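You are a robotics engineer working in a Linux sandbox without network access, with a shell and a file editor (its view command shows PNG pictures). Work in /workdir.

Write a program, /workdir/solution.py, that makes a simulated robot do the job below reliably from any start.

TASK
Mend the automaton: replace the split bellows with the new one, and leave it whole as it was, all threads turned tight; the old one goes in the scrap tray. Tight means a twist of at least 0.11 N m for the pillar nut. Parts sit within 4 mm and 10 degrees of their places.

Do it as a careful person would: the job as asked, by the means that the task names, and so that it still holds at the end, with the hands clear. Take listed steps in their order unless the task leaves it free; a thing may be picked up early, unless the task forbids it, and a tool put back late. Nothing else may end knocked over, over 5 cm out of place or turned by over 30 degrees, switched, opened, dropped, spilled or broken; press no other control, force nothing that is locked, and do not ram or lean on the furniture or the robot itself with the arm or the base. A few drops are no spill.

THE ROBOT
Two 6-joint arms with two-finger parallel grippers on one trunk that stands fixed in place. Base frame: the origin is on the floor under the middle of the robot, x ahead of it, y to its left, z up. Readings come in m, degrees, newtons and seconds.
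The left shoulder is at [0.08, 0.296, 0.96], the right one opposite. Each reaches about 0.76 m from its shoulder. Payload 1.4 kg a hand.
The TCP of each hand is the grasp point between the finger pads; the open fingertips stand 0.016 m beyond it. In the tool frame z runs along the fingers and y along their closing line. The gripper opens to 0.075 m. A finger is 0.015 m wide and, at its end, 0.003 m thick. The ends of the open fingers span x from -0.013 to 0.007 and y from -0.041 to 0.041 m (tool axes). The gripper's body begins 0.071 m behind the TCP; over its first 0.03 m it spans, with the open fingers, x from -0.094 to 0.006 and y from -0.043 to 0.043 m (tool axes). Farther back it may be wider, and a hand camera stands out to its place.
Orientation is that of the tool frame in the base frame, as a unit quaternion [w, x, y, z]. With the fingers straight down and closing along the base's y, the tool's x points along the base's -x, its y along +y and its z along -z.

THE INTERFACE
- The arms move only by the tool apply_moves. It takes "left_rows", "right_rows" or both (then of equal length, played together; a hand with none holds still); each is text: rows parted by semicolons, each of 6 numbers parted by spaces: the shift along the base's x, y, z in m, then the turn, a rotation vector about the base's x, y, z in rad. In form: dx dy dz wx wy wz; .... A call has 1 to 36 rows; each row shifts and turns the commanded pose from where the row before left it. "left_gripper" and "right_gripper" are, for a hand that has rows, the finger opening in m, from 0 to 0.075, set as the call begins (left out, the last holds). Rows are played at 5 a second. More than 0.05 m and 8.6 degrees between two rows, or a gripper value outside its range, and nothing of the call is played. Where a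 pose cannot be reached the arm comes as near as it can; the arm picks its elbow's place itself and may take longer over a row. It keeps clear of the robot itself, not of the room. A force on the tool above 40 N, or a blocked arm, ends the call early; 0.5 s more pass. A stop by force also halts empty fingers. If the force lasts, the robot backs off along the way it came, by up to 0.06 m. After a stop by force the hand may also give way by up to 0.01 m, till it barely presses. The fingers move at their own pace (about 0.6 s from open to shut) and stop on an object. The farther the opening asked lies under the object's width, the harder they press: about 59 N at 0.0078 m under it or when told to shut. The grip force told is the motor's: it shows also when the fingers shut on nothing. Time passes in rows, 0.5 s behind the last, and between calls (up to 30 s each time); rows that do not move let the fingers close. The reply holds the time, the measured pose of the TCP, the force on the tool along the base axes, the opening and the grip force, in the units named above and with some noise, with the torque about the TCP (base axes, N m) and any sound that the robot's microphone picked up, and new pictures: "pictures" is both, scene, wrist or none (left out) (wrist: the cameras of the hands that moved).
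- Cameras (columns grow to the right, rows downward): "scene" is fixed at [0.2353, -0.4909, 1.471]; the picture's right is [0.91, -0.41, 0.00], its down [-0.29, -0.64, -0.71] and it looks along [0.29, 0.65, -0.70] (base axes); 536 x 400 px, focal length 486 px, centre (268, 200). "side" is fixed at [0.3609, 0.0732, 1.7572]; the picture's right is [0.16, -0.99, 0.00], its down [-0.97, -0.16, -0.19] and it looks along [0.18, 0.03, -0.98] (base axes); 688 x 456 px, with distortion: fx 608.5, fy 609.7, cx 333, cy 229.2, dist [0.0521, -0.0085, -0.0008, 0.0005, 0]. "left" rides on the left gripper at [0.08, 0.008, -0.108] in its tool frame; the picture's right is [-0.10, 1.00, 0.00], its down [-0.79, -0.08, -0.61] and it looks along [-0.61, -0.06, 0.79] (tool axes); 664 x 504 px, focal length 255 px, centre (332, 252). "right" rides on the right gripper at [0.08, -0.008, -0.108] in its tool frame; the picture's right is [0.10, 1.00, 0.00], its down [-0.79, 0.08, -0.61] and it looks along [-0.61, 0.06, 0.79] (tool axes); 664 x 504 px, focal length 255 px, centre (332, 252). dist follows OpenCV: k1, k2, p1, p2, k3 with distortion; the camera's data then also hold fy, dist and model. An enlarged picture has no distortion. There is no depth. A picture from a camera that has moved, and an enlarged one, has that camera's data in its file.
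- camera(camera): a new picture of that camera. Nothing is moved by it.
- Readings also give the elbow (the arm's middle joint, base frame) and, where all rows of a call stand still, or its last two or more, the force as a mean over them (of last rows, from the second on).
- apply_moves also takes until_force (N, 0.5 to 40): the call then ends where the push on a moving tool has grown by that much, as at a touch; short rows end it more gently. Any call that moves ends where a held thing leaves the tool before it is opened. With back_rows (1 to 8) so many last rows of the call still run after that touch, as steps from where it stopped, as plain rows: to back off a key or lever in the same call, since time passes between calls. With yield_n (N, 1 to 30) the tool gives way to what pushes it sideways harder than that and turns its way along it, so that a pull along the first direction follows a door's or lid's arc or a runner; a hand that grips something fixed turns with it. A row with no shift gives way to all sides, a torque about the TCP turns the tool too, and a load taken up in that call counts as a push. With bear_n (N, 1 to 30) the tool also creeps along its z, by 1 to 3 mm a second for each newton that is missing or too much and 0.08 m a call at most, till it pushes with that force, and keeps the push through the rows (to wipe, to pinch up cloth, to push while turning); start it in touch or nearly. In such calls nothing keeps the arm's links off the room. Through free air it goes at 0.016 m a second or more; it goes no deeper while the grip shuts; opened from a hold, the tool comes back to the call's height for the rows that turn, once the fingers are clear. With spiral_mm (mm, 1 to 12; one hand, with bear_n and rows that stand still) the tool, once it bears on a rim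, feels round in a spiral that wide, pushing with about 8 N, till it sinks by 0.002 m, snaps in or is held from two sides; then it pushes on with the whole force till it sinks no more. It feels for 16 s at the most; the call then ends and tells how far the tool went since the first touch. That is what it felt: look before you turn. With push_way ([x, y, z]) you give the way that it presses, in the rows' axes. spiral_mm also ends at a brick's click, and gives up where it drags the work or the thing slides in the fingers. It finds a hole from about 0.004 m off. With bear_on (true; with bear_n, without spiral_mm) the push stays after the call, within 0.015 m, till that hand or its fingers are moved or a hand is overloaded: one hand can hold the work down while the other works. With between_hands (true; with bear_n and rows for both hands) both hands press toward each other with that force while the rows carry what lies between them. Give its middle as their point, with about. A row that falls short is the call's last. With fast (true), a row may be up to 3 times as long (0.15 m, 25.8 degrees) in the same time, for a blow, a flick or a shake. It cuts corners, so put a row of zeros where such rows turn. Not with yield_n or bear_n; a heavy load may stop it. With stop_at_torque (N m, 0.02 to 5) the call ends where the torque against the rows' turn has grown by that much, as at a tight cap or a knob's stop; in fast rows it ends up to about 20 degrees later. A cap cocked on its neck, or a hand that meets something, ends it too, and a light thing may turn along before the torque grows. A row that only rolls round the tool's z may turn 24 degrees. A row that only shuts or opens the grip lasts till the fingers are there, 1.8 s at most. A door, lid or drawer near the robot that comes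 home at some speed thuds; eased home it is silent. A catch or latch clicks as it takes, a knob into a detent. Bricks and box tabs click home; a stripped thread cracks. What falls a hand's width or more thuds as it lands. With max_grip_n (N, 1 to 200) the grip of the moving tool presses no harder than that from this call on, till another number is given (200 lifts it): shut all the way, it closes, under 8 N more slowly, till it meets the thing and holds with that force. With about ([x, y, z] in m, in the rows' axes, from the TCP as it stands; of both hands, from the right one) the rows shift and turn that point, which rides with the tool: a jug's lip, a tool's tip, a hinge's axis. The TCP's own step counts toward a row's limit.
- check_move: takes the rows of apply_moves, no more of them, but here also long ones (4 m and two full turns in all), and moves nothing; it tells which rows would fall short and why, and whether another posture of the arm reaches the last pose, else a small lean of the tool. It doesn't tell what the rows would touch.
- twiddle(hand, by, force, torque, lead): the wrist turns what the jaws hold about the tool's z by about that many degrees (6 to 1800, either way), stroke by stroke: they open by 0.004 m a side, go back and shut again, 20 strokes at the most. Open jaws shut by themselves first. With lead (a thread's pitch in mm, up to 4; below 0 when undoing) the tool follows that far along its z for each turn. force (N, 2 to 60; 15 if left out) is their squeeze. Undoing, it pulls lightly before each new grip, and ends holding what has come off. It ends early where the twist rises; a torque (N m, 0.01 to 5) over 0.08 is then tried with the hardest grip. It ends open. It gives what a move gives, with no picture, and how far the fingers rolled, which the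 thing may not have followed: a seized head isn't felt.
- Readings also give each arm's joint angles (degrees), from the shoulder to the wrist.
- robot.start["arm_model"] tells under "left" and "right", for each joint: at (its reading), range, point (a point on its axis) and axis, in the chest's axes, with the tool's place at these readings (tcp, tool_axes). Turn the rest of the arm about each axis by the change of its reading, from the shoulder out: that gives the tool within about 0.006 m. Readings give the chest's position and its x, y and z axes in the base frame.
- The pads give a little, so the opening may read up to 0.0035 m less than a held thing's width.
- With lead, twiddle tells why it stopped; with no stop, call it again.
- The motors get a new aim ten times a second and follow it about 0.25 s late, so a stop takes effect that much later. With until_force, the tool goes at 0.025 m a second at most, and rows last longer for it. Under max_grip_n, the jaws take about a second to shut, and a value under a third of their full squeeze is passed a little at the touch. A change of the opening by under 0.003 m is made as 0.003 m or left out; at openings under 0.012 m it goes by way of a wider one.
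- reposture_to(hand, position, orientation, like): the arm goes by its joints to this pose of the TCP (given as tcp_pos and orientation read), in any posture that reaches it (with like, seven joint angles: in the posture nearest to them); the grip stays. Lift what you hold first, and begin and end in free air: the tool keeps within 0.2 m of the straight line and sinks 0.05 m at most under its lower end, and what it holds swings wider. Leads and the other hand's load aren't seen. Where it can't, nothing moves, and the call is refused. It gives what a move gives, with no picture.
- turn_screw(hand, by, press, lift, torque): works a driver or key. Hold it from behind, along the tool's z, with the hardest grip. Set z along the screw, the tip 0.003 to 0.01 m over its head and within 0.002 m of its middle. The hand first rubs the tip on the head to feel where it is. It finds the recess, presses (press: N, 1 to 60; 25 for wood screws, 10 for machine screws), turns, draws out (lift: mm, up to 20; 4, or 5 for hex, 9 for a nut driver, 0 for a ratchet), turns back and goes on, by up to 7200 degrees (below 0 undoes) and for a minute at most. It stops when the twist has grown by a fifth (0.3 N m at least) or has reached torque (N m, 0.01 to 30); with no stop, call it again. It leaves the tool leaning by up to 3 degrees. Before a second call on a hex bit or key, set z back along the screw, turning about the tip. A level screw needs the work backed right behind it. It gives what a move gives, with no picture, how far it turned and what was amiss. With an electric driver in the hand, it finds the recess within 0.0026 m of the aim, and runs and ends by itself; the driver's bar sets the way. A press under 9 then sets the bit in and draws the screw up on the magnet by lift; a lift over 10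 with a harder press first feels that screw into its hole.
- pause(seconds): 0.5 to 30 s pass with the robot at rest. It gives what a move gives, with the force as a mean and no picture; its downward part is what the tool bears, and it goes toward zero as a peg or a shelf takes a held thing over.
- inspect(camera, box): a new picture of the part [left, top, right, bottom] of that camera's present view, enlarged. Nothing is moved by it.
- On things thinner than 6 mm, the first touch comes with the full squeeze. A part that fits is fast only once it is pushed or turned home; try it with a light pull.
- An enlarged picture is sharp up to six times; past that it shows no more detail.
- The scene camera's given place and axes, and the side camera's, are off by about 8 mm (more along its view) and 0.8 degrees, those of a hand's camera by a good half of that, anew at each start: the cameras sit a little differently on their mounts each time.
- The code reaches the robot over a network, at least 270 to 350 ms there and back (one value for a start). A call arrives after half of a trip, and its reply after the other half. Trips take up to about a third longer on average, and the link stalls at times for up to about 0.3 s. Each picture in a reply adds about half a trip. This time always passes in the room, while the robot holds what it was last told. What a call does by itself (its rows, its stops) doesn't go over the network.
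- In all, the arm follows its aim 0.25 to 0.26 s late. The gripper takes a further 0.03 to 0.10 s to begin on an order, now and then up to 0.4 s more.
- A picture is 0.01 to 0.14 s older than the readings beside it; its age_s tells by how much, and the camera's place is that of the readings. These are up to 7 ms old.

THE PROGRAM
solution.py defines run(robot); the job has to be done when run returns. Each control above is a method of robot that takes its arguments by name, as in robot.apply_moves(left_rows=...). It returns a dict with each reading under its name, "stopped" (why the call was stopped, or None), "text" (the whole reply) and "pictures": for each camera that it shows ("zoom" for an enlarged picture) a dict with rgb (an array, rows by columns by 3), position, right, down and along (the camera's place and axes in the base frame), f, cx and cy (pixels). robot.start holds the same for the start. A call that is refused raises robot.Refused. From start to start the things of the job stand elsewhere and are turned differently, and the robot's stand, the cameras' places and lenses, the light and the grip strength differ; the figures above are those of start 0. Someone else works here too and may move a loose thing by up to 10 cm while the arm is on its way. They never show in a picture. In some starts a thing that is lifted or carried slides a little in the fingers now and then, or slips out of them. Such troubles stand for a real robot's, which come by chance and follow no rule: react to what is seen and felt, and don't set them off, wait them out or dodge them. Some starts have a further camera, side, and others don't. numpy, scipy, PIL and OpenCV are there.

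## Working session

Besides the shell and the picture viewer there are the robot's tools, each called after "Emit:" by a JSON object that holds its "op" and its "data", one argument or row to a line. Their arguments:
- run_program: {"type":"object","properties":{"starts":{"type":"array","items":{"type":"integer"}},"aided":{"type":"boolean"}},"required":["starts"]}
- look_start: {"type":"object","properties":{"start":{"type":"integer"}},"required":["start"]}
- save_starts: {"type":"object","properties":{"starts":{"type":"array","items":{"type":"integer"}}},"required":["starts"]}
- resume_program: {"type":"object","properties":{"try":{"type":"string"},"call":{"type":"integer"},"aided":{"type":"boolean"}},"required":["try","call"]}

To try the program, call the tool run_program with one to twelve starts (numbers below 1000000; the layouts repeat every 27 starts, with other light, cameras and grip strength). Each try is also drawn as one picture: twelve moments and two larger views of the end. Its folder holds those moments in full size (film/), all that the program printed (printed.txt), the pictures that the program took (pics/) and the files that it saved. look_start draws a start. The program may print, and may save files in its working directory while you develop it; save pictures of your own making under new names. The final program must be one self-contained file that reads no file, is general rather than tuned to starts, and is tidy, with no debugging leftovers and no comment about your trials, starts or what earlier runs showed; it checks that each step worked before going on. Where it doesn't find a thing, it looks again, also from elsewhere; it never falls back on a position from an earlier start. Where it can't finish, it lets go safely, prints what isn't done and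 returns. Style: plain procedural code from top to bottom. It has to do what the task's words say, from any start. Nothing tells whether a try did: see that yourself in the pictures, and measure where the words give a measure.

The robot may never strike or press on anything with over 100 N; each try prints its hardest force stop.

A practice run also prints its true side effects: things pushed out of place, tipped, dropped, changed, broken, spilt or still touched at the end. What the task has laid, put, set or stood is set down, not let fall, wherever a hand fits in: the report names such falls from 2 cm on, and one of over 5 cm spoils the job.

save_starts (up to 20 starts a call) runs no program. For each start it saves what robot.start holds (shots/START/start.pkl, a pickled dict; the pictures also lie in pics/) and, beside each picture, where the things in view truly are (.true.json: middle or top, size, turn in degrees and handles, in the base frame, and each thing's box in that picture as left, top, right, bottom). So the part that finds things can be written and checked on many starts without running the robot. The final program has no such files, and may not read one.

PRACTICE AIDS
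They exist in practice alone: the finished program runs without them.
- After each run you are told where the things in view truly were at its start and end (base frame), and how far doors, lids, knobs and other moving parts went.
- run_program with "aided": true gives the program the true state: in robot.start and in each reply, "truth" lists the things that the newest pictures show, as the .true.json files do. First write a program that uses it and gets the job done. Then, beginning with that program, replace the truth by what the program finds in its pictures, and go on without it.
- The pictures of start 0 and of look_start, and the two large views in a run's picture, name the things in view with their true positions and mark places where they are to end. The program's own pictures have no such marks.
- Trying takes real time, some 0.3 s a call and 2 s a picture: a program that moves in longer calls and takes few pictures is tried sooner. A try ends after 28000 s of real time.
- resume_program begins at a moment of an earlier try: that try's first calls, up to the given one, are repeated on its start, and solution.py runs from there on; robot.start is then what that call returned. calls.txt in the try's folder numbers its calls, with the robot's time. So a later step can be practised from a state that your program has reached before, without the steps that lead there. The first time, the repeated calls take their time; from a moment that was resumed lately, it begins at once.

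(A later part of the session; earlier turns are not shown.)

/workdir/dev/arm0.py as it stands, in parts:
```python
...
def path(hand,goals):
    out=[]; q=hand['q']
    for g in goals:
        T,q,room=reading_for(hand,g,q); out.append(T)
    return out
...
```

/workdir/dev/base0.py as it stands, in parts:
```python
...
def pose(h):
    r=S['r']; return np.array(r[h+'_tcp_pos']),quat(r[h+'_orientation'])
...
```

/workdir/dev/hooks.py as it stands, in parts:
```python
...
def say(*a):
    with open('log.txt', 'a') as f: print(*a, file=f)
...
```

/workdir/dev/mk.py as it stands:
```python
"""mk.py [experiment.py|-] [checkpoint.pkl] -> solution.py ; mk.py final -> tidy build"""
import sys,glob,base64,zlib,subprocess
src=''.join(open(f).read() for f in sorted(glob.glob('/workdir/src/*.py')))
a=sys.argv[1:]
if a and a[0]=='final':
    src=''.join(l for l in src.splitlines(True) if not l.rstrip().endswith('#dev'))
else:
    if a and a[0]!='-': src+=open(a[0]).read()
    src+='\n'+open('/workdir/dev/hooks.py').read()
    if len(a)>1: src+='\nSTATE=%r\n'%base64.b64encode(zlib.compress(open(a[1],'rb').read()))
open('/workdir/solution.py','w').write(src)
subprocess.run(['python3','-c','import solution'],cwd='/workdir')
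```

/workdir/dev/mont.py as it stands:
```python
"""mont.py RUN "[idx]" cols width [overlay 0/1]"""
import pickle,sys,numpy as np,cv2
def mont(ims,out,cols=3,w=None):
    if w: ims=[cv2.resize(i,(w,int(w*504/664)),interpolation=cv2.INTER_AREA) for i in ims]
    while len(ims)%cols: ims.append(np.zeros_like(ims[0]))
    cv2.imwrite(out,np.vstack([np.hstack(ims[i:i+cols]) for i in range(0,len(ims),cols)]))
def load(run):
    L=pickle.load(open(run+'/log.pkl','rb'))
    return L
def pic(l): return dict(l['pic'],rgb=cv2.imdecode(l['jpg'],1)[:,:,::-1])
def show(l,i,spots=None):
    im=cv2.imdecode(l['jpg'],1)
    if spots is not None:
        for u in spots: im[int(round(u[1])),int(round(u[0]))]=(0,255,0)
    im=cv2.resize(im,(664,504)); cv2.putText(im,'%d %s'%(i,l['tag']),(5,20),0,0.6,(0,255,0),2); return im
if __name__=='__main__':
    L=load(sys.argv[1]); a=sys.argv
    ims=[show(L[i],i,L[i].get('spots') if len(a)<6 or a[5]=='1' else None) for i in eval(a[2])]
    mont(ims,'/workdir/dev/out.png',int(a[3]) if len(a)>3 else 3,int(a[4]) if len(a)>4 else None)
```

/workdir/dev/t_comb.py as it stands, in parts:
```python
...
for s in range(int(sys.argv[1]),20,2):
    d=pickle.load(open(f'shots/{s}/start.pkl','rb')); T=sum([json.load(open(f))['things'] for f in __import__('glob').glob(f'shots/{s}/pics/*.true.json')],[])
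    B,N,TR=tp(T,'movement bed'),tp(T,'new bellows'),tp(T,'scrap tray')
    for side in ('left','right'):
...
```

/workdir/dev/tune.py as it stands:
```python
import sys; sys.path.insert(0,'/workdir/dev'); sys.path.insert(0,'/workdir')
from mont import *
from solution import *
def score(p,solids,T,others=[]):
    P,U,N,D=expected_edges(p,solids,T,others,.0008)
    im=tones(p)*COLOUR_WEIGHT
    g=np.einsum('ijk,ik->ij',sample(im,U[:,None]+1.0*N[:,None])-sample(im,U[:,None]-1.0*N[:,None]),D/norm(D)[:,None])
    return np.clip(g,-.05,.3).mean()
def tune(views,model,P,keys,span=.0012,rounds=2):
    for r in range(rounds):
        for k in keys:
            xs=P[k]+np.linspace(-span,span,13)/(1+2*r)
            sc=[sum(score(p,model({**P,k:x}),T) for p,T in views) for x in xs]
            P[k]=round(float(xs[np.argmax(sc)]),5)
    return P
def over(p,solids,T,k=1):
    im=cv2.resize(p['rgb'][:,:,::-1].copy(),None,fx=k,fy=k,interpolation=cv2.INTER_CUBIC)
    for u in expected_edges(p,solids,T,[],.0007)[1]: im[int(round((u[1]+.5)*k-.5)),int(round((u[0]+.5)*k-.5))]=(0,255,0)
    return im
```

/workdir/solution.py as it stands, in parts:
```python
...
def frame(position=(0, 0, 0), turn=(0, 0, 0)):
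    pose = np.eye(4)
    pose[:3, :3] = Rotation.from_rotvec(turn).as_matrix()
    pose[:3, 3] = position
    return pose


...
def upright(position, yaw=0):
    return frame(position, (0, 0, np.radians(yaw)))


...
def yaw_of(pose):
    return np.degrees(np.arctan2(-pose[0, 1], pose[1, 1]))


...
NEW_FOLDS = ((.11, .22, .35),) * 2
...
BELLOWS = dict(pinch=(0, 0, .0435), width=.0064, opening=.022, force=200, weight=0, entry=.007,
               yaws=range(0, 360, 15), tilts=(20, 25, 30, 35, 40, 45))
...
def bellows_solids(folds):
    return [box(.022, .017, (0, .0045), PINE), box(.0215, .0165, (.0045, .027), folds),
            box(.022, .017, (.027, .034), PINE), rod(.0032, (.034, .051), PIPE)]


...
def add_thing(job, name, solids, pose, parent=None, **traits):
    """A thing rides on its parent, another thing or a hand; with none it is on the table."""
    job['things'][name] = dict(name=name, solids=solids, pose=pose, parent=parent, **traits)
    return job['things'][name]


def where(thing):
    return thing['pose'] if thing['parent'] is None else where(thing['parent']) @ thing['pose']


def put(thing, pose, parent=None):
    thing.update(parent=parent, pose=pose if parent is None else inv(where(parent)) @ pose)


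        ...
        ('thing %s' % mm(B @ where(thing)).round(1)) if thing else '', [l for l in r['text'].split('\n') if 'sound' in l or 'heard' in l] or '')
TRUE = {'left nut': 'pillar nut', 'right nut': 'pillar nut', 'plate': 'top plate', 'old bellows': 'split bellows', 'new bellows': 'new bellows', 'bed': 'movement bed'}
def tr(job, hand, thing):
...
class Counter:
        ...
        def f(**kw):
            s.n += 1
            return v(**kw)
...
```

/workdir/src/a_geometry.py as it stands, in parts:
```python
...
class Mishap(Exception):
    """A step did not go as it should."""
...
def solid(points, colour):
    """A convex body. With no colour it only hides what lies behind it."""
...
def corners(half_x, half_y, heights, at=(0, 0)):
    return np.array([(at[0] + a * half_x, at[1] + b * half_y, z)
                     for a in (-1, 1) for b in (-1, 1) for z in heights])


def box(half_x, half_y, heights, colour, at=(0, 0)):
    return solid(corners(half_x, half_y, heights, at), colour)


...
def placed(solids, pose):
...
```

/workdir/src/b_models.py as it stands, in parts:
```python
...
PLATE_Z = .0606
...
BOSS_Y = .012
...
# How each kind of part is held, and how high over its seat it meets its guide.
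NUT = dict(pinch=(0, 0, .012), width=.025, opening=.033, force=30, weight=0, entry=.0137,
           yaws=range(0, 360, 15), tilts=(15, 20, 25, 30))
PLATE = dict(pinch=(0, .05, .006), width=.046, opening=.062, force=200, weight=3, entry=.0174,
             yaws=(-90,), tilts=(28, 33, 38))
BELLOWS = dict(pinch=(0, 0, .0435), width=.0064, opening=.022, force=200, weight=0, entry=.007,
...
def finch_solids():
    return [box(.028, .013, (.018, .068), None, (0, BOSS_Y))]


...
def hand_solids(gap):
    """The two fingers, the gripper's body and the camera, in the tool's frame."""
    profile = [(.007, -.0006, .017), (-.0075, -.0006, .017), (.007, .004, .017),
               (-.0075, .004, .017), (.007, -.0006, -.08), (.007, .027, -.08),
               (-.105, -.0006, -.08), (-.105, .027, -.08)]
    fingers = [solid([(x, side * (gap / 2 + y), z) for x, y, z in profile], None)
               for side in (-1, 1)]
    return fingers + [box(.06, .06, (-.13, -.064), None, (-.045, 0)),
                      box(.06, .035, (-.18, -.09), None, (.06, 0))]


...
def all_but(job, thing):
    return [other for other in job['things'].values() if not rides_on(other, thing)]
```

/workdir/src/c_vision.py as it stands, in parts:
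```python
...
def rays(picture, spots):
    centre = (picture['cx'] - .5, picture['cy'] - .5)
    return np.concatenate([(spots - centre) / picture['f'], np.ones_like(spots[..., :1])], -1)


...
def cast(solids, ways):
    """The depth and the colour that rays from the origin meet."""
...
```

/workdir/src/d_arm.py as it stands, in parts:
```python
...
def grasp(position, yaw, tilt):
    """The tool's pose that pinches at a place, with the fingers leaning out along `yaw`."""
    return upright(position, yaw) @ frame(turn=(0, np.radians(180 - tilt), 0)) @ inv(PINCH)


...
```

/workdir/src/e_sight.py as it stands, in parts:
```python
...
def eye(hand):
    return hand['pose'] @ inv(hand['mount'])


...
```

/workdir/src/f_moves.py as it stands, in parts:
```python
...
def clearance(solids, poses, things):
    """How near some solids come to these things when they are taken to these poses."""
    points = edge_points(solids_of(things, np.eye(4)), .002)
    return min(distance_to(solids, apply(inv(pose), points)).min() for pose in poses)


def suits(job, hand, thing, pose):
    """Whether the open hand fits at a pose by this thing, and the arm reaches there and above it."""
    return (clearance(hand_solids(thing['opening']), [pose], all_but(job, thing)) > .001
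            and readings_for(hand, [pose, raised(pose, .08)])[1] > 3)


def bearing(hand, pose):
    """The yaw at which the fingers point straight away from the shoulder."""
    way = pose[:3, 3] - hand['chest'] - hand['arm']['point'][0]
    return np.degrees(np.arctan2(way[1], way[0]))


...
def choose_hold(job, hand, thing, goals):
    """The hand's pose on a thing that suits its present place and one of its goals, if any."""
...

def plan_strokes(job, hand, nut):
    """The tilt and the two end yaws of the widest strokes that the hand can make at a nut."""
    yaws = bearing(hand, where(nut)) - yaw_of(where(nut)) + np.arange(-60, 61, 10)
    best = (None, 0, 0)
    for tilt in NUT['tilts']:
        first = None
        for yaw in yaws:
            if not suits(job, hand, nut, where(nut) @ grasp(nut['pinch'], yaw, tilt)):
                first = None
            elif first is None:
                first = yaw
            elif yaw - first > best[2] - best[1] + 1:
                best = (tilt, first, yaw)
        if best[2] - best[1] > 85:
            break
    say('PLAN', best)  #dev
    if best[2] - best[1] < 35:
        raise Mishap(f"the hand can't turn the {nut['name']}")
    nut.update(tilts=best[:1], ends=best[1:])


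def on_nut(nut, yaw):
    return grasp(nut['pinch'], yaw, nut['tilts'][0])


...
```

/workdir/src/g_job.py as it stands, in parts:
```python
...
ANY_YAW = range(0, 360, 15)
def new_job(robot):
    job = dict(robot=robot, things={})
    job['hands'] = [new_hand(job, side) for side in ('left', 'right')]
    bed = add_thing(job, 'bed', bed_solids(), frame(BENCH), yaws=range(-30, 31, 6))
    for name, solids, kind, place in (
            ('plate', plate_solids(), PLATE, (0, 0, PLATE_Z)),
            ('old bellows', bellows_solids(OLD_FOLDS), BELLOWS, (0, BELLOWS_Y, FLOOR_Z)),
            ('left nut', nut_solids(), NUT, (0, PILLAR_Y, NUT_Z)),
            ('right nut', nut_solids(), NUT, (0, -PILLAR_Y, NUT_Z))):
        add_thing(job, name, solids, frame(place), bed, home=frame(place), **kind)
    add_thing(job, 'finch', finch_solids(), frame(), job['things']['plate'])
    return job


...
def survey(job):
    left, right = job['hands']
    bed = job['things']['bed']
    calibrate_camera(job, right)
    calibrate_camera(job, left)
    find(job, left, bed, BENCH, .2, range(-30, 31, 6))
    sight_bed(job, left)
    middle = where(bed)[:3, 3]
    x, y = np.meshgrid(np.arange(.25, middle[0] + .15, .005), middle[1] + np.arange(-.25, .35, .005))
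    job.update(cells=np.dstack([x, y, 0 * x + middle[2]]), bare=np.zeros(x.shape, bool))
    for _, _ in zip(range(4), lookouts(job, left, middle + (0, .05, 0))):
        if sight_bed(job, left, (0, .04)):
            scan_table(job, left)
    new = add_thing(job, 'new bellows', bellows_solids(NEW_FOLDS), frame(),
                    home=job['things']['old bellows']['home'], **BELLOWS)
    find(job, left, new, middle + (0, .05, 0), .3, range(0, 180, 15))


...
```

```bash
cd /workdir
cat > dev/t_plan.py <<'E'
import sys,json,glob,time; sys.path.insert(0,'dev')
from tune import *
import solution
solution.say=lambda *a: None
def tp(T,n):
    t=[t for t in T if t['name']==n and 'centre' in t]
    return upright(np.r_[t[0]['centre'][:2],.74],t[0]['yaw']+90) if t else None
def desc(pose): return '%4.0f/%2.0f'%(yaw_of(pose),np.degrees(np.arccos(-pose[2,2])))
for s in range(int(sys.argv[1]),20,2):
    d=pickle.load(open(f'shots/{s}/start.pkl','rb')); T=sum([json.load(open(f))['things'] for f in glob.glob(f'shots/{s}/pics/*.true.json')],[])
    B,N,TR=tp(T,'movement bed'),tp(T,'new bellows'),tp(T,'scrap tray'); t0=time.time()
    job=new_job(type('r',(),dict(start=d))); L,R=job['hands']; th=job['things']; put(th['bed'],B)
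    new=add_thing(job,'new bellows',bellows_solids(NEW_FOLDS),N,home=th['old bellows']['home'],**BELLOWS)
    line='%2d bed %s new %s'%(s,B[:2,3],N[:2,3])
    def tryit(f):
        try: return f()
        except Mishap as e: return 'FAIL'
    for n in ('left nut','right nut'):
        tryit(lambda: plan_strokes(job,L,th[n])); line+=' %s %s %s'%(n[0],th[n]['tilts'],np.round(th[n].get('ends',0)))
    for n in ('left nut','right nut'): put(th[n],frame((0,0,0)))
    line+=' plate '+tryit(lambda: desc(choose_hold(job,L,th['plate'],())))
    put(th['plate'],frame())
    o=th['old bellows']; line+=' old '+tryit(lambda: desc(where(o)@choose_hold(job,R,o,[TR@upright((0,0,.004),y) for y in ANY_YAW])))
    put(o,frame())
    line+=' new '+tryit(lambda: desc(N@choose_hold(job,L,new,[B@new['home']@upright((0,0,0),y) for y in (0,180)])))
    print(line,'%.0fs'%(time.time()-t0),flush=True)
E
export OMP_NUM_THREADS=1; (python3 dev/t_plan.py 0 > /tmp/a.txt 2>&1 & python3 dev/t_plan.py 1 > /tmp/b.txt 2>&1; wait); sort -n /tmp/a.txt /tmp/b.txt
```

```text
 0 bed [0.53 0.14] new [0.64 0.17] l (15, 20, 25, 30) 0 r (20,) [-85. -25.] plate  -90/28 old   60/40 new    9/30 4s
 1 bed [0.43 0.04] new [ 0.57 -0.01] l (15, 20, 25, 30) 0 r (15,) [-101.  -31.] plate  -90/28 old   45/20 new  -12/30 1s
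 2 bed [0.43 0.04] new [0.49 0.22] l (15, 20, 25, 30) 0 r (15,) [-101.  -31.] plate  -90/28 old   45/20 new   18/20 1s
 3 bed [0.43 0.14] new [0.57 0.3 ] l (15, 20, 25, 30) 0 r (15,) [-91. -31.] plate  -90/28 old   45/20 new  -25/20 1s
 4 bed [0.53 0.14] new [0.6  0.29] l (15, 20, 25, 30) 0 r (20,) [-85. -25.] plate  -90/28 old   60/40 new  -24/20 4s
 5 bed [0.48 0.09] new [0.36 0.26] l (15, 20, 25, 30) 0 r (15,) [-93. -23.] plate  -90/28 old   45/25 new  -14/20 1s
 6 bed [0.43 0.09] new [0.47 0.29] l (15, 20, 25, 30) 0 r (15,) [-96. -26.] plate  -90/28 old   45/20 new   -4/20 1s
 7 bed [0.53 0.09] new [0.59 0.31] l (15, 20, 25, 30) 0 r (30,) [-80. -30.] plate  -90/28 old   45/30 new   -7/20 2s
 8 bed [0.43 0.09] new [0.5  0.23] l (15, 20, 25, 30) 0 r (15,) [-96. -26.] plate  -90/28 old   45/20 new   25/20 1s
 9 bed [0.53 0.04] new [0.57 0.28] l (15, 20, 25, 30) 0 r (15, 20, 25, 30) 0 plate  -90/28 old   45/25 new  -25/25 2s
10 bed [0.43 0.09] new [0.55 0.2 ] l (15, 20, 25, 30) 0 r (15,) [-96. -26.] plate  -90/28 old   45/20 new  -44/20 1s
11 bed [0.53 0.09] new [0.55 0.28] l (15, 20, 25, 30) 0 r (30,) [-90. -30.] plate  -90/28 old   45/30 new  -42/20 2s
12 bed [0.53 0.09] new [0.67 0.17] l (15, 20, 25, 30) 0 r (30,) [-90. -30.] plate  -90/28 old   45/30 new  -28/40 3s
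13 bed [0.43 0.09] new [0.53 0.23] l (15, 20, 25, 30) 0 r (15,) [-96. -26.] plate  -90/28 old   45/20 new  -25/20 1s
14 bed [0.53 0.09] new [0.42 0.15] l (15, 20, 25, 30) 0 r (30,) [-90. -30.] plate  -90/28 old   45/30 new   22/20 2s
15 bed [0.43 0.04] new [0.49 0.24] l (15, 20, 25, 30) 0 r (15,) [-101.  -31.] plate  -90/28 old   45/20 new   38/20 1s
16 bed [0.48 0.04] new [0.55 0.18] l (15, 20, 25, 30) 0 r (25,) [-97. -27.] plate  -90/28 old   30/20 new   27/20 1s
17 bed [0.48 0.09] new [0.62 0.12] l (15, 20, 25, 30) 0 r (15,) [-93. -23.] plate  -90/28 old   45/25 new   13/30 1s
18 bed [0.48 0.04] new [0.5  0.17] l (15, 20, 25, 30) 0 r (25,) [-97. -27.] plate  -90/28 old   30/20 new    9/20 1s
19 bed [0.48 0.04] new [0.5  0.22] l (15, 20, 25, 30) 0 r (25,) [-97. -27.] plate  -90/28 old   30/20 new   38/20 1s
```

```bash
cd /workdir && python3 - <<'E'
import sys; sys.path.insert(0,'dev')
from mont import *
L=load('runs/012_start0'); K=load('runs/009_start0')
ims=[show(L[i],i) for i in (0,1,11,12,15)]
print([(i,l['tag'],round(l['pic']['f'])) for i,l in enumerate(K)][12:24])
ims+=[show(K[i],i) for i in (15,16,17,19)]
mont(ims,'dev/out.png',3,560)
E
```

```text
[(12, ' bed 0.75', 762), (13, '', 717), (14, '', 255), (15, ' bed 0.90', 729), (16, ' bed 0.87', 487), (17, 'left nut bed 0.78', 542), (18, 'left nut bed 0.60', 638), (19, 'left nut bed 0.73', 548), (20, 'left nut bed 0.71', 511), (21, 'left nut bed 0.70', 499), (22, 'left nut bed 0.73', 496), (23, 'left nut bed 0.73', 501)]
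```

View /workdir/dev/out.png

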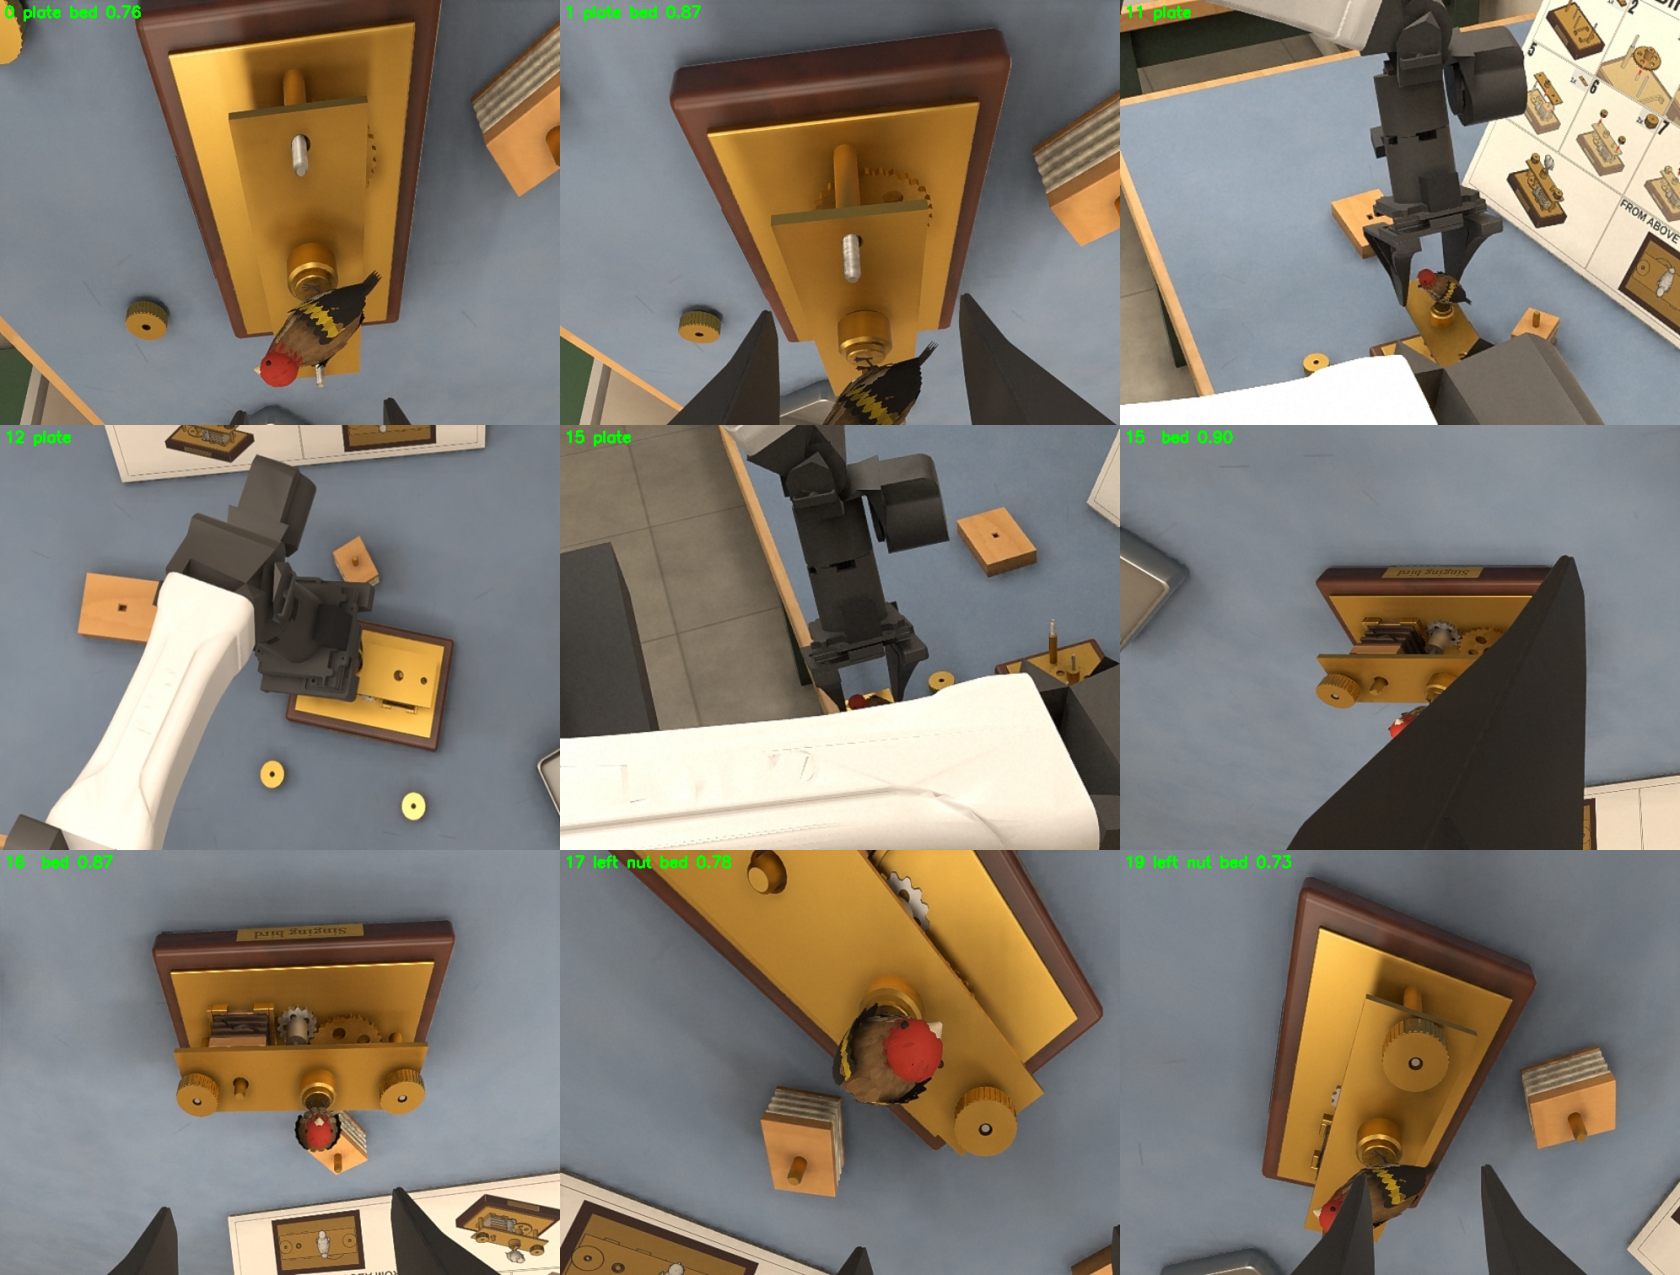

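```bash
cd /workdir && python3 - <<'E'
s=open('src/b_models.py').read()
s=s.replace("""    return [box(.028, .013, (.018, .068), None, (0, BOSS_Y))]
""","""    balls = ((-.014, .059, .008), (-.003, .043, .0115), (.027, .025, .003), (0, .021, .005))
    ways = np.vstack([np.eye(3), -np.eye(3), corners(1, 1, (-1, 1)) / np.sqrt(3)])
    return [solid(np.vstack([(x, BOSS_Y, z) + 1.08 * radius * ways for x, z, radius in balls]), None)]
""")
i=s.index("    profile = [(.007, -.0006, .017)"); j=s.index("    return fingers + ")
s=s[:i]+"""    sections = [(.0165, -.007, .0033), (-.002, -.026, .007), (-.08, -.105, .029)]
    fingers = [solid([(x, side * (gap / 2 + y), z) for z, back, thickness in sections[k:k + 2]
                      for x, y in ((.007, -.0005), (.007, thickness), (back, -.0005), (back, .6 * thickness))], None)
               for side in (-1, 1) for k in (0, 1)]
"""+s[j:]
open('src/b_models.py','w').write(s)
E
python3 dev/mk.py - && python3 - <<'E'
import sys; sys.path.insert(0,'dev')
from tune import *
L=load('runs/012_start0'); K=load('runs/009_start0'); ims=[]
for l in (L[0],L[1],L[4],K[15],K[17],K[19]):
    p=pic(l); im=p['rgb'][:,:,::-1].copy()
    S=placed(hand_solids(l['gap']),l['mount'])
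    if 'pose' in l and l['thing']=='bed': S+=placed(finch_solids(),l['pose']@frame((0,0,PLATE_Z)))
    U=np.stack(np.meshgrid(np.arange(0,664,2),np.arange(0,504,2)),-1).astype(float)
    m=(cast(S,rays(p,U.reshape(-1,2)))[0]<9).reshape(U.shape[:2]).astype(np.uint8)
    cv2.drawContours(im,[c*2 for c in cv2.findContours(m,cv2.RETR_LIST,cv2.CHAIN_APPROX_NONE)[0]],-1,(0,255,0),1); ims.append(im)
mont(ims,'dev/out.png',3,560)
E
```

```text
(no output)
```

View /workdir/dev/out.png

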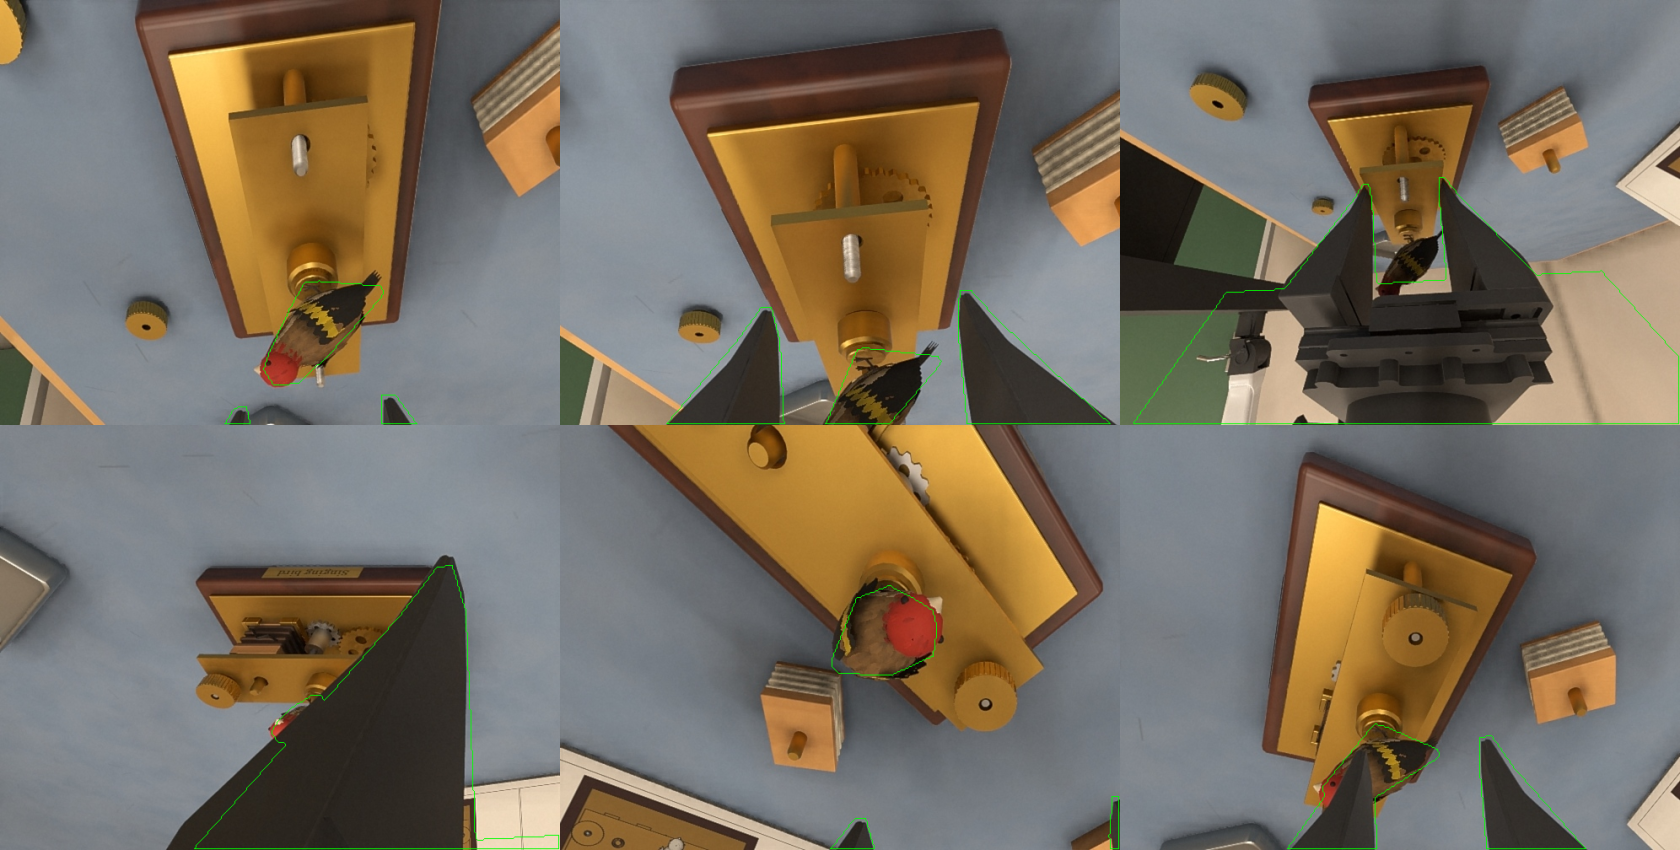

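```bash
cd /workdir && sed -i 's/balls = ((-.014, .059, .008), (-.003, .043, .0115), (.027, .025, .003), (0, .021, .005))/balls = ((-.0155, .059, .0085), (-.003, .043, .012), (.026, .022, .003), (0, .021, .005))/' src/b_models.py && python3 dev/mk.py - && python3 - <<'E'
import sys; sys.path.insert(0,'dev')
from tune import *
d=pickle.load(open('shots/0/start.pkl','rb')); job=new_job(type('r',(),dict(start=d))); th=job['things']
ys=range(-100,81,15); print(list(ys))
for n in ('left nut','right nut'):
  for op in (.033,):
    for t in (10,15,20,25,30):
        print(n,t,[round(1000*clearance(hand_solids(op),[where(th[n])@grasp(NUT['pinch'],y,t)],all_but(job,th[n]))) for y in ys])
p=th['plate']
for t in (20,24,28,33): print('plate',t,[round(1000*clearance(hand_solids(g),[where(p)@grasp((0,y,.006),-90,t)],[th['finch']])) for g in (.062,.0455) for y in (.05,.045,.04,.03)])
E
```

```text
[-100, -85, -70, -55, -40, -25, -10, 5, 20, 35, 50, 65, 80]
left nut 10 [3, -3, -4, -1, 5, 5, 5, 5, 4, 4, 4, 4, 4]
left nut 15 [3, 2, 0, 1, 5, 5, 5, 5, 3, 3, 4, 4, 4]
left nut 20 [3, 3, 3, 4, 4, 5, 5, 5, 1, 3, 3, 3, 3]
left nut 25 [4, 4, 2, 3, 4, 5, 5, 5, 0, 0, 3, 3, 3]
left nut 30 [4, 4, 2, 2, 3, 4, 5, 5, -2, -3, 1, 4, 4]
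right nut 10 [4, 5, 4, 5, 4, 2, 2, 3, 2, 1, 4, 4, 4]
right nut 15 [4, 4, 4, 4, 3, 2, 1, 3, 2, 2, 4, 4, 3]
right nut 20 [3, 4, 4, 4, 3, 2, 1, 3, 2, 2, 4, 3, 3]
right nut 25 [3, 3, 4, 3, 3, 2, 1, 3, 2, 2, 3, 2, 4]
right nut 30 [4, 3, 3, 3, 2, 1, 1, 3, 2, 2, 3, 2, 4]
plate 20 [6, 6, 6, 1, -1, -2, -2, -3]
plate 24 [7, 6, 6, 1, 1, -1, -2, -2]
plate 28 [8, 7, 6, 2, 3, 1, -1, -2]
plate 33 [10, 8, 7, 3, 7, 4, 1, -2]
```

```bash
cd /workdir && python3 - <<'E'
s=open('src/b_models.py').read()
s=s.replace("1.08 * radius * ways","(radius + .002) * ways").replace("opening=.033","opening=.032").replace("tilts=(28, 33, 38)","tilts=(30, 35, 40)")
open('src/b_models.py','w').write(s)
s=open('src/f_moves.py').read()
s=s.replace("all_but(job, thing)) > .001\n","all_but(job, thing)) > .0005\n")
i=s.index("def plan_strokes("); j=s.index("def on_nut(")
s=s[:i]+'''def plan_strokes(job, hand, nut):
    """Choose the tilt and the two end yaws of the strokes at a nut: wide, upright and handy."""
    handy = bearing(hand, where(nut)) - yaw_of(where(nut))
    yaws = handy + np.arange(-70, 81, 10)
    plans = []
    for tilt in NUT['tilts']:
        good = [suits(job, hand, nut, where(nut) @ grasp(nut['pinch'], yaw, tilt)) for yaw in yaws]
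        plans += [(yaws[b] - yaws[a] - 4 * tilt - .2 * abs((yaws[a] + yaws[b]) / 2 - handy), tilt, yaws[a], yaws[b])
                  for b in range(len(yaws)) for a in range(max(0, b - 11), b - 3) if all(good[a:b + 1])]
    if not plans:
        raise Mishap(f"the hand can't turn the {nut['name']}")
    nut.update(tilts=max(plans)[1:2], ends=max(plans)[2:])
    say('PLAN', max(plans))  #dev


'''+s[j:]
open('src/f_moves.py','w').write(s)
E
python3 dev/mk.py -; export OMP_NUM_THREADS=1; (python3 dev/t_plan.py 0 > /tmp/a.txt 2>&1 & python3 dev/t_plan.py 1 > /tmp/b.txt 2>&1; wait); sort -n /tmp/a.txt /tmp/b.txt | sort -k3,4 -u
```

```text
 1 bed [0.43 0.04] new [ 0.57 -0.01] l (15,) [-48.  52.] r (15,) [-91.  19.] plate  -90/30 old   45/20 new  -12/30 2s
 6 bed [0.43 0.09] new [0.47 0.29] l (15,) [-52.  58.] r (15,) [-86.  24.] plate  -90/30 old   45/20 new   -4/20 1s
 3 bed [0.43 0.14] new [0.57 0.3 ] l (15,) [-55.  55.] r (15,) [-81.  29.] plate  -90/30 old   45/20 new  -25/20 2s
16 bed [0.48 0.04] new [0.55 0.18] l (15,) [-55.  55.] r (25,) [-97.  13.] plate  -90/30 old   30/20 new   27/20 2s
 5 bed [0.48 0.09] new [0.36 0.26] l (15,) [-49.  61.] r (15,) [-83.  27.] plate  -90/30 old   45/25 new  -14/20 2s
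 9 bed [0.53 0.04] new [0.57 0.28] l (20,) [-73.  37.] r (30,) [-64.  -4.] plate  -90/30 old   30/25 new  -25/25 4s
 7 bed [0.53 0.09] new [0.59 0.31] l (15,) [-47.  63.] r (25,) [-70.  10.] plate  -90/30 old   30/30 new   -7/20 3s
 0 bed [0.53 0.14] new [0.64 0.17] l (15,) [-52.  58.] r (20,) [-75.  35.] plate  -90/30 old   30/40 new    9/30 5s
```

Emit:
{"op": "run_program", "data": {
  "starts": [0,1,5,9],
  "aided": true
}}

```text
start 0: the program ran to its end; ended at 507 s after 240 calls; force stops 0; side effects: none; picture: runs/014_start0/film.png
truly, at the start (base frame, m): great wheel middle [0.538, 0.17, 0.772], turned -90.0 degrees; song pinion middle [0.519, 0.138, 0.774], turned -90.0 degrees; new bellows middle [0.635, 0.173, 0.765], turned 129.0 degrees; top plate middle [0.53, 0.14, 0.809], turned -90.0 degrees; pillar nut middle [0.53, 0.202, 0.811], turned -90.0 degrees; pillar nut middle [0.53, 0.078, 0.811], turned -90.0 degrees; clockwork finch middle [0.531, 0.152, 0.837], turned -90.0 degrees; split bellows middle [0.53, 0.104, 0.789], turned -90.0 degrees; scrap top [0.476, -0.131, 0.744], turned -54.0 degrees; scrap tray middle [0.476, -0.131, 0.751], turned -54.0 degrees; movement bed middle [0.53, 0.14, 0.779], turned -90.0 degrees; finch rest middle [0.554, 0.423, 0.749], turned -87.0 degrees
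truly, at the end (base frame, m): great wheel middle [0.538, 0.169, 0.772], turned -90.0 degrees; song pinion middle [0.519, 0.138, 0.774], turned -90.0 degrees; new bellows middle [0.635, 0.173, 0.765], turned 129.0 degrees; top plate middle [0.53, 0.14, 0.809], turned -90.0 degrees; pillar nut middle [0.535, 0.29, 0.747], turned 93.0 degrees; pillar nut middle [0.486, -0.014, 0.747], turned 67.0 degrees; clockwork finch middle [0.531, 0.152, 0.837], turned -90.0 degrees; split bellows middle [0.529, 0.104, 0.789], turned -90.0 degrees; scrap top [0.476, -0.131, 0.744], turned -54.0 degrees; scrap tray middle [0.476, -0.131, 0.751], turned -54.0 degrees; finch rest middle [0.554, 0.423, 0.749], turned -87.0 degrees; movement bed middle [0.53, 0.139, 0.779], turned -90.0 degrees
Trying again: the left arm was stopped on its way.
Stopped: the left arm was stopped on its way. Not done: lift off the top plate; put the split bellows in the tray; put in the new bellows; put back the top plate; screw on the left nut; screw on the right nut.

start 1: the program ran to its end; ended at 1165 s after 621 calls; force stops 0; side effects: none; picture: runs/014_start1/film.png
truly, at the start (base frame, m): great wheel middle [0.438, 0.07, 0.772], turned -90.0 degrees; song pinion middle [0.419, 0.038, 0.774], turned -90.0 degrees; new bellows middle [0.566, -0.008, 0.765], turned 123.0 degrees; top plate middle [0.43, 0.04, 0.809], turned -90.0 degrees; pillar nut middle [0.43, 0.102, 0.811], turned -90.0 degrees; pillar nut middle [0.43, -0.022, 0.811], turned -90.0 degrees; clockwork finch middle [0.431, 0.052, 0.837], turned -90.0 degrees; split bellows middle [0.43, 0.004, 0.789], turned -90.0 degrees; scrap top [0.48, -0.212, 0.744], turned -68.0 degrees; movement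 bed middle [0.43, 0.04, 0.779], turned -90.0 degrees; finch rest middle [0.399, 0.261, 0.749], turned -116.0 degrees; scrap tray middle [0.48, -0.212, 0.751], turned -68.0 degrees
truly, at the end (base frame, m): great wheel middle [0.437, 0.069, 0.772], turned -91.0 degrees; song pinion middle [0.418, 0.038, 0.774], turned -91.0 degrees; new bellows middle [0.429, 0.003, 0.789], turned 90.0 degrees; top plate middle [0.428, 0.038, 0.809], turned -91.0 degrees; pillar nut middle [0.429, 0.101, 0.811], turned -143.0 degrees; pillar nut middle [0.518, -0.057, 0.747], turned -119.0 degrees; clockwork finch middle [0.43, 0.051, 0.837], turned -91.0 degrees; split bellows middle [0.491, -0.208, 0.769], turned -128.0 degrees; scrap top [0.48, -0.212, 0.744], turned -68.0 degrees; finch rest middle [0.399, 0.261, 0.749], turned -116.0 degrees; scrap tray middle [0.48, -0.212, 0.751], turned -68.0 degrees; movement bed middle [0.428, 0.039, 0.779], turned -91.0 degrees
Trying again: the right nut has slipped out of the fingers.
Trying again: the left nut won't go into its place.
Trying again: the left nut won't go into its place.
Trying again: the hand can't get at the right nut.
Trying again: the hand can't get at the right nut.
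Trying again: the hand can't get at the right nut.
Trying again: the hand can't get at the right nut.
Stopped: the left arm was stopped on its way. Not done: screw on the right nut.

start 5: the program ran to its end; ended at 507 s after 237 calls; force stops 0; side effects: none; picture: runs/014_start5/film.png
truly, at the start (base frame, m): great wheel middle [0.488, 0.12, 0.772], turned -90.0 degrees; song pinion middle [0.469, 0.088, 0.774], turned -90.0 degrees; new bellows middle [0.361, 0.256, 0.765], turned 106.0 degrees; top plate middle [0.48, 0.09, 0.809], turned -90.0 degrees; pillar nut middle [0.48, 0.152, 0.811], turned -90.0 degrees; pillar nut middle [0.48, 0.028, 0.811], turned -90.0 degrees; clockwork finch middle [0.481, 0.102, 0.837], turned -90.0 degrees; split bellows middle [0.48, 0.054, 0.789], turned -90.0 degrees; scrap top [0.492, -0.16, 0.744], turned -101.0 degrees; finch rest middle [0.504, 0.279, 0.749], turned -125.0 degrees; scrap tray middle [0.492, -0.16, 0.751], turned -101.0 degrees; movement bed middle [0.48, 0.09, 0.779], turned -90.0 degrees
truly, at the end (base frame, m): great wheel middle [0.486, 0.119, 0.772], turned -90.0 degrees; song pinion middle [0.467, 0.088, 0.774], turned -90.0 degrees; new bellows middle [0.361, 0.256, 0.765], turned 106.0 degrees; top plate middle [0.478, 0.089, 0.809], turned -90.0 degrees; pillar nut middle [0.369, 0.158, 0.747], turned 172.0 degrees; pillar nut middle [0.446, -0.061, 0.747], turned 68.0 degrees; clockwork finch middle [0.479, 0.102, 0.837], turned -90.0 degrees; split bellows middle [0.478, 0.054, 0.789], turned -90.0 degrees; scrap top [0.492, -0.16, 0.744], turned -101.0 degrees; finch rest middle [0.504, 0.279, 0.749], turned -125.0 degrees; scrap tray middle [0.492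, -0.16, 0.751], turned -101.0 degrees; movement bed middle [0.478, 0.089, 0.779], turned -90.0 degrees
Trying again: the left arm was stopped on its way.
Stopped: the left arm was stopped on its way. Not done: lift off the top plate; put the split bellows in the tray; put in the new bellows; put back the top plate; screw on the left nut; screw on the right nut.

start 9: the program ran to its end; ended at 846 s after 457 calls; force stops 0; side effects: sb case was pushed out of place; picture: runs/014_start9/film.png
truly, at the start (base frame, m): great wheel middle [0.538, 0.07, 0.772], turned -90.0 degrees; song pinion middle [0.519, 0.038, 0.774], turned -90.0 degrees; new bellows middle [0.573, 0.282, 0.765], turned -100.0 degrees; top plate middle [0.53, 0.04, 0.809], turned -90.0 degrees; pillar nut middle [0.53, 0.102, 0.811], turned -90.0 degrees; pillar nut middle [0.53, -0.022, 0.811], turned -90.0 degrees; clockwork finch middle [0.531, 0.052, 0.837], turned -90.0 degrees; split bellows middle [0.53, 0.004, 0.789], turned -90.0 degrees; scrap top [0.431, -0.142, 0.744], turned -78.0 degrees; finch rest middle [0.422, 0.129, 0.749], turned -96.0 degrees; scrap tray middle [0.431, -0.142, 0.751], turned -78.0 degrees; movement bed middle [0.53, 0.04, 0.779], turned -90.0 degrees
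truly, at the end (base frame, m): great wheel middle [0.573, -0.007, 0.772], turned -81.0 degrees; song pinion middle [0.56, -0.041, 0.774], turned -81.0 degrees; new bellows middle [0.576, -0.073, 0.789], turned -81.0 degrees; top plate middle [0.577, 0.064, 0.767], turned -67.0 degrees; pillar nut middle [0.538, 0.19, 0.747], turned 78.0 degrees; pillar nut middle [0.411, -0.029, 0.747], turned -107.0 degrees; clockwork finch middle [0.61, 0.094, 0.75], turned 125.0 degrees; split bellows middle [0.438, -0.138, 0.769], turned -93.0 degrees; scrap top [0.431, -0.142, 0.744], turned -78.0 degrees; scrap tray middle [0.431, -0.142, 0.751], turned -78.0 degrees; finch rest middle [0.422, 0.129, 0.749], turned -96.0 degrees
Trying again: the new bellows won't go into its place.
Trying again: the bed is not where it was.
Stopped: the plate has slipped out of the fingers. Not done: put back the top plate; screw on the left nut; screw on the right nut.
```

```bash
cd /workdir && cut -c1-200 runs/014_start0/log.txt | head -60; echo ...; sed -n '/lay_aside plate/,$p' runs/014_start0/log.txt | cut -c1-330 | head -20
```

```text
tips [-0.32 80.5  -0.24]
mount [ 0.86  4.91 -3.35  0.    0.   -0.  ]
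tips [-0.08 82.5  -0.06]
mount [ 5.97  2.52 -3.81 -0.    0.   -0.  ]
   comb 0.25 [550. 156.  -6.]
   comb 0.11 [250. -16. -18.]
   comb 0.10 [238.  76.  30.]
  #7 look l bed q 0.88 reach 0.015 [ 4.  30.8  2.5 -4.9  1.  -3.6]
FOUND bed [541.06 136.47 737.54   0.01  -0.    -2.39]
  #8 look l bed q 0.09 reach 0 [  8.2 -22.3 -15.    3.3  -1.7   4.3]
  #9 look l bed q 0.60 reach 0.015 [-18.2   0.7  -0.3  -5.   -2.3  -0.2]
  #10 look l bed q 0.17 reach 0 [-9.1 -6.2 -7.5  0.2 -2.5  2.2]
  #11 look l bed q 0.83 reach 0.04 [ 8.6 -3.9  2.6 -4.7 -1.3 -0.2]
  #13 look l bed q 0.24 reach 0 [-19.3  -1.4   1.8  -0.4  -3.2   2.3]
  #14 look l bed q 0.77 reach 0.04 [ 5.1 -0.2  0.3 -0.8 -0.7 -0.4]
  #16 look l bed q 0.72 reach 0 [ 1.5 -0.9 -5.4  0.   0.2  0.4]
  #18 look l bed q 0.77 reach 0 [ 1.1  3.   1.3  0.3 -0.4 -0.3]
  #20 look l bed q 0.86 reach 0 [ 0.9  1.6 -0.1 -0.3  0.2  0.1]
   comb 0.32 [647.06 168.47  30.  ]
   comb 0.20 [787.06 132.47 105.  ]
   comb 0.19 [779.06 172.47 105.  ]
  #22 look l new bellows q 0.97 reach 0.015 [ 3.2 -2.9 -2.2 -0.  -0.7  6.6]
FOUND new bellows [647.31 165.39 732.8   -0.    -0.    36.59]
CHECKPOINT 0 call 35 wall 73
===== lay_aside left nut 54.1
PLAN (np.float64(49.0), 15, np.float64(-59.454802921393515), np.float64(50.545197078606485))
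  #23 look l bed q 0.87 reach 0 [-1.6 -1.7  2.8  0.2 -0.5 -0.3]
  #24 look l bed q 0.88 reach 0 [-0.  -0.7 -0.5  0.4 -0.1  0.2]
  #25 look l bed q 0.74 reach 0 [-2.3 -0.4  0.5 -0.2 -0.1 -0.1]
  #26 look l bed q 0.92 reach 0 [-2.3  1.5  1.   0.3  0.2 -0. ]
  #27 look l bed q 0.88 reach 0 [-0.6  1.1 -0.5 -0.3 -0.3  0.1]
  #28 look l bed q 0.90 reach 0 [ 0.3  0.4  0.6 -0.  -0.   0.2]
 round  t 95.5 pinch [ 0.3 61.6 75.8] yaw -60 lag [-0.3 -0.9  0.3] F [-2.6, 0.2, -0.3] Tz 0.02 gap 0.0322 thing [ 0.  62.  64.3 -0.   0.  -0. ] 
  #29 look l bed q 0.86 reach 0 [ 0.2  0.2  0.2 -0.2  0.1 -0.1]
  #30 look l bed q 0.88 reach 0 [-0.  -0.8 -0.1  0.1  0.1 -0. ]
  #31 look l bed q 0.89 reach 0 [-0. -0.  0.  0.  0. -0.]
  #32 look l left nut q 0.71 reach 0 [-0.4 -0.1 -0.9 -0.1  0.   0. ]
  rise -0.93 (thought 0.00)
    TR [('pillar nu', [0.53, 0.202, 0.811], -90.0, 0), ('pillar nu', [0.53, 0.078, 0.811], -90.0, 0), ('movement ', [0.53, 0.14, 0.779], -90.0, 0)]
  #33 look l bed q 0.88 reach 0 [-0.6  1.  -0.8  0.   0.1  0.3]
  #34 look l left nut q 0.76 reach 0 [ 0.2  0.2  0.6 -0.1 -0.2 -0. ]
  rise 2.16 (thought 1.52)
    TR [('pillar nu', [0.53, 0.202, 0.814], -46.0, 0), ('pillar nu', [0.53, 0.078, 0.811], -90.0, 0), ('movement ', [0.53, 0.14, 0.779], -90.0, 0)]
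  #35 look l bed q 0.82 reach 0 [-1.4 -1.1 -0.6  0.1  0.1  0.1]
  #36 look l left nut q 0.79 reach 0 [ 0.1  0.1  0.5 -0.  -0.3 -0. ]
  rise 5.14 (thought 4.60)
    TR [('pillar nu', [0.531, 0.202, 0.816], 0.0, 0), ('pillar nu', [0.53, 0.078, 0.811], -90.0, 0), ('movement ', [0.53, 0.14, 0.779], -90.0, 0)]
 lift   t 249.1 pinch [ 0.4 62.1 88. ] yaw 50 lag [-0.5 -0.1  1.2] F [-1.6, 0.3, -1.2] Tz -0.01 gap 0.024 thing [ 0.2 62.  74.7  0.1  0.1  0. ] 
 lift   t 251.0 pinch [ 0.1 61.6 95.6] yaw 50 lag [-0.7  0.5  4.1] F [2.4, -0.7, -0.7] Tz -0.03 gap 0.024 thing [-0.  61.5 82.3  0.2  0.2  0. ] 
 lift   t 252.9 pinch [ -0.2  62.4 106.6] yaw 50 lag [-0.4  0.4  4.1] F [3.1, 0.0, -1.0] Tz 0.02 gap 0.024 thing [-0.3 62.2 93.3 -0.  -0.  -0. ] 
 lift   t 254.7 pinch [ -0.7  62.5 112.7] yaw 50 lag [0.2 0.2 6. ] F [1.0, 0.3, -0.8] Tz 0.02 gap 0.024 thing [-0.8 62.3 99.4  0.   0.1  0. ] 
SPOT [  2.68 150.24  -0.02  -0.01   0.     0.02]
  #37 look l bed q 0.95 reach 0 [ 2.5  0.4  1.3  0.   0.1 -0.1]
  #39 look l left nut q 0.98 reach 0 [-1.  -1.  -1.   1.1 -1.   0.2]
    TR [('pillar nu', [0.537, 0.29, 0.788], 93.0, 0), ('pillar nu', [0.53, 0.078, 0.811], -90.0, 0), ('movement ', [0.53, 0.14, 0.779], -90.0, 0)]
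 sink   t 263.2 pinch [  5.2 151.   26.5] yaw 50 lag [-1.7  1.  -2.2] F [7.5, -0.9, -1.5] Tz 0.03 gap 0.024 thing [  4.  149.6  12.2   0.1  -0.1  -0.2] 
 sink   t 264.3 pinch [  4.2 151.6  23.1] yaw 50 lag [-1.2  0.7 -0.9] F [-0.3, 0.2, 0.4] Tz -0.01 gap 0.024 thing [  3.  150.2   8.9   0.   -0.   -0.1] 
 sink   t 265.4 pinch [  3.6 151.8  20.5] yaw 50 lag [-0.6  0.6 -0.3] F [-8.3, 0.4, 0.5] Tz 0.07 gap 0.024 thing [  2.3 150.4   6.3   0.1   0.   -0.1] 
 sink   t 266.5 pinch [  3.9 151.7  20.6] yaw 50 lag [-0.7  0.7 -2.3] F [-0.2, 0.1, 0.2] Tz 0.0 gap 0.024 thing [  2.6 150.3   6.3   0.2  -0.1  -0.2] 
 sink   t 267.5 pinch [  3.6 151.9  17.7] yaw 50 lag [-0.4  0.4 -1.4] F [-10.5, 0.4, 2.1] Tz -0.05 gap 0.024 thing [  2.3 150.4   3.4  -0.2   0.2   0.1] 
...
===== lay_aside plate 496.2
STOP None ['left hand out of reach, approached as far as the arm can: row 5 (row 5: joint 4 at its end (1 is at the shoulder); short by 0.026 m and 0.0 degrees)']
MISHAP the left arm was stopped on its way
    TR [('top plate', [0.53, 0.14, 0.809], -90.0, 0), ('movement ', [0.53, 0.139, 0.779], -90.0, 0)]
STOP None ['left hand out of reach, approached as far as the arm can: row 1 (row 1: joint 4 at its end (1 is at the shoulder); short by 0.006 m and 0.0 degrees)']
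GAVE UP the left arm was stopped on its way
END wall 706
```

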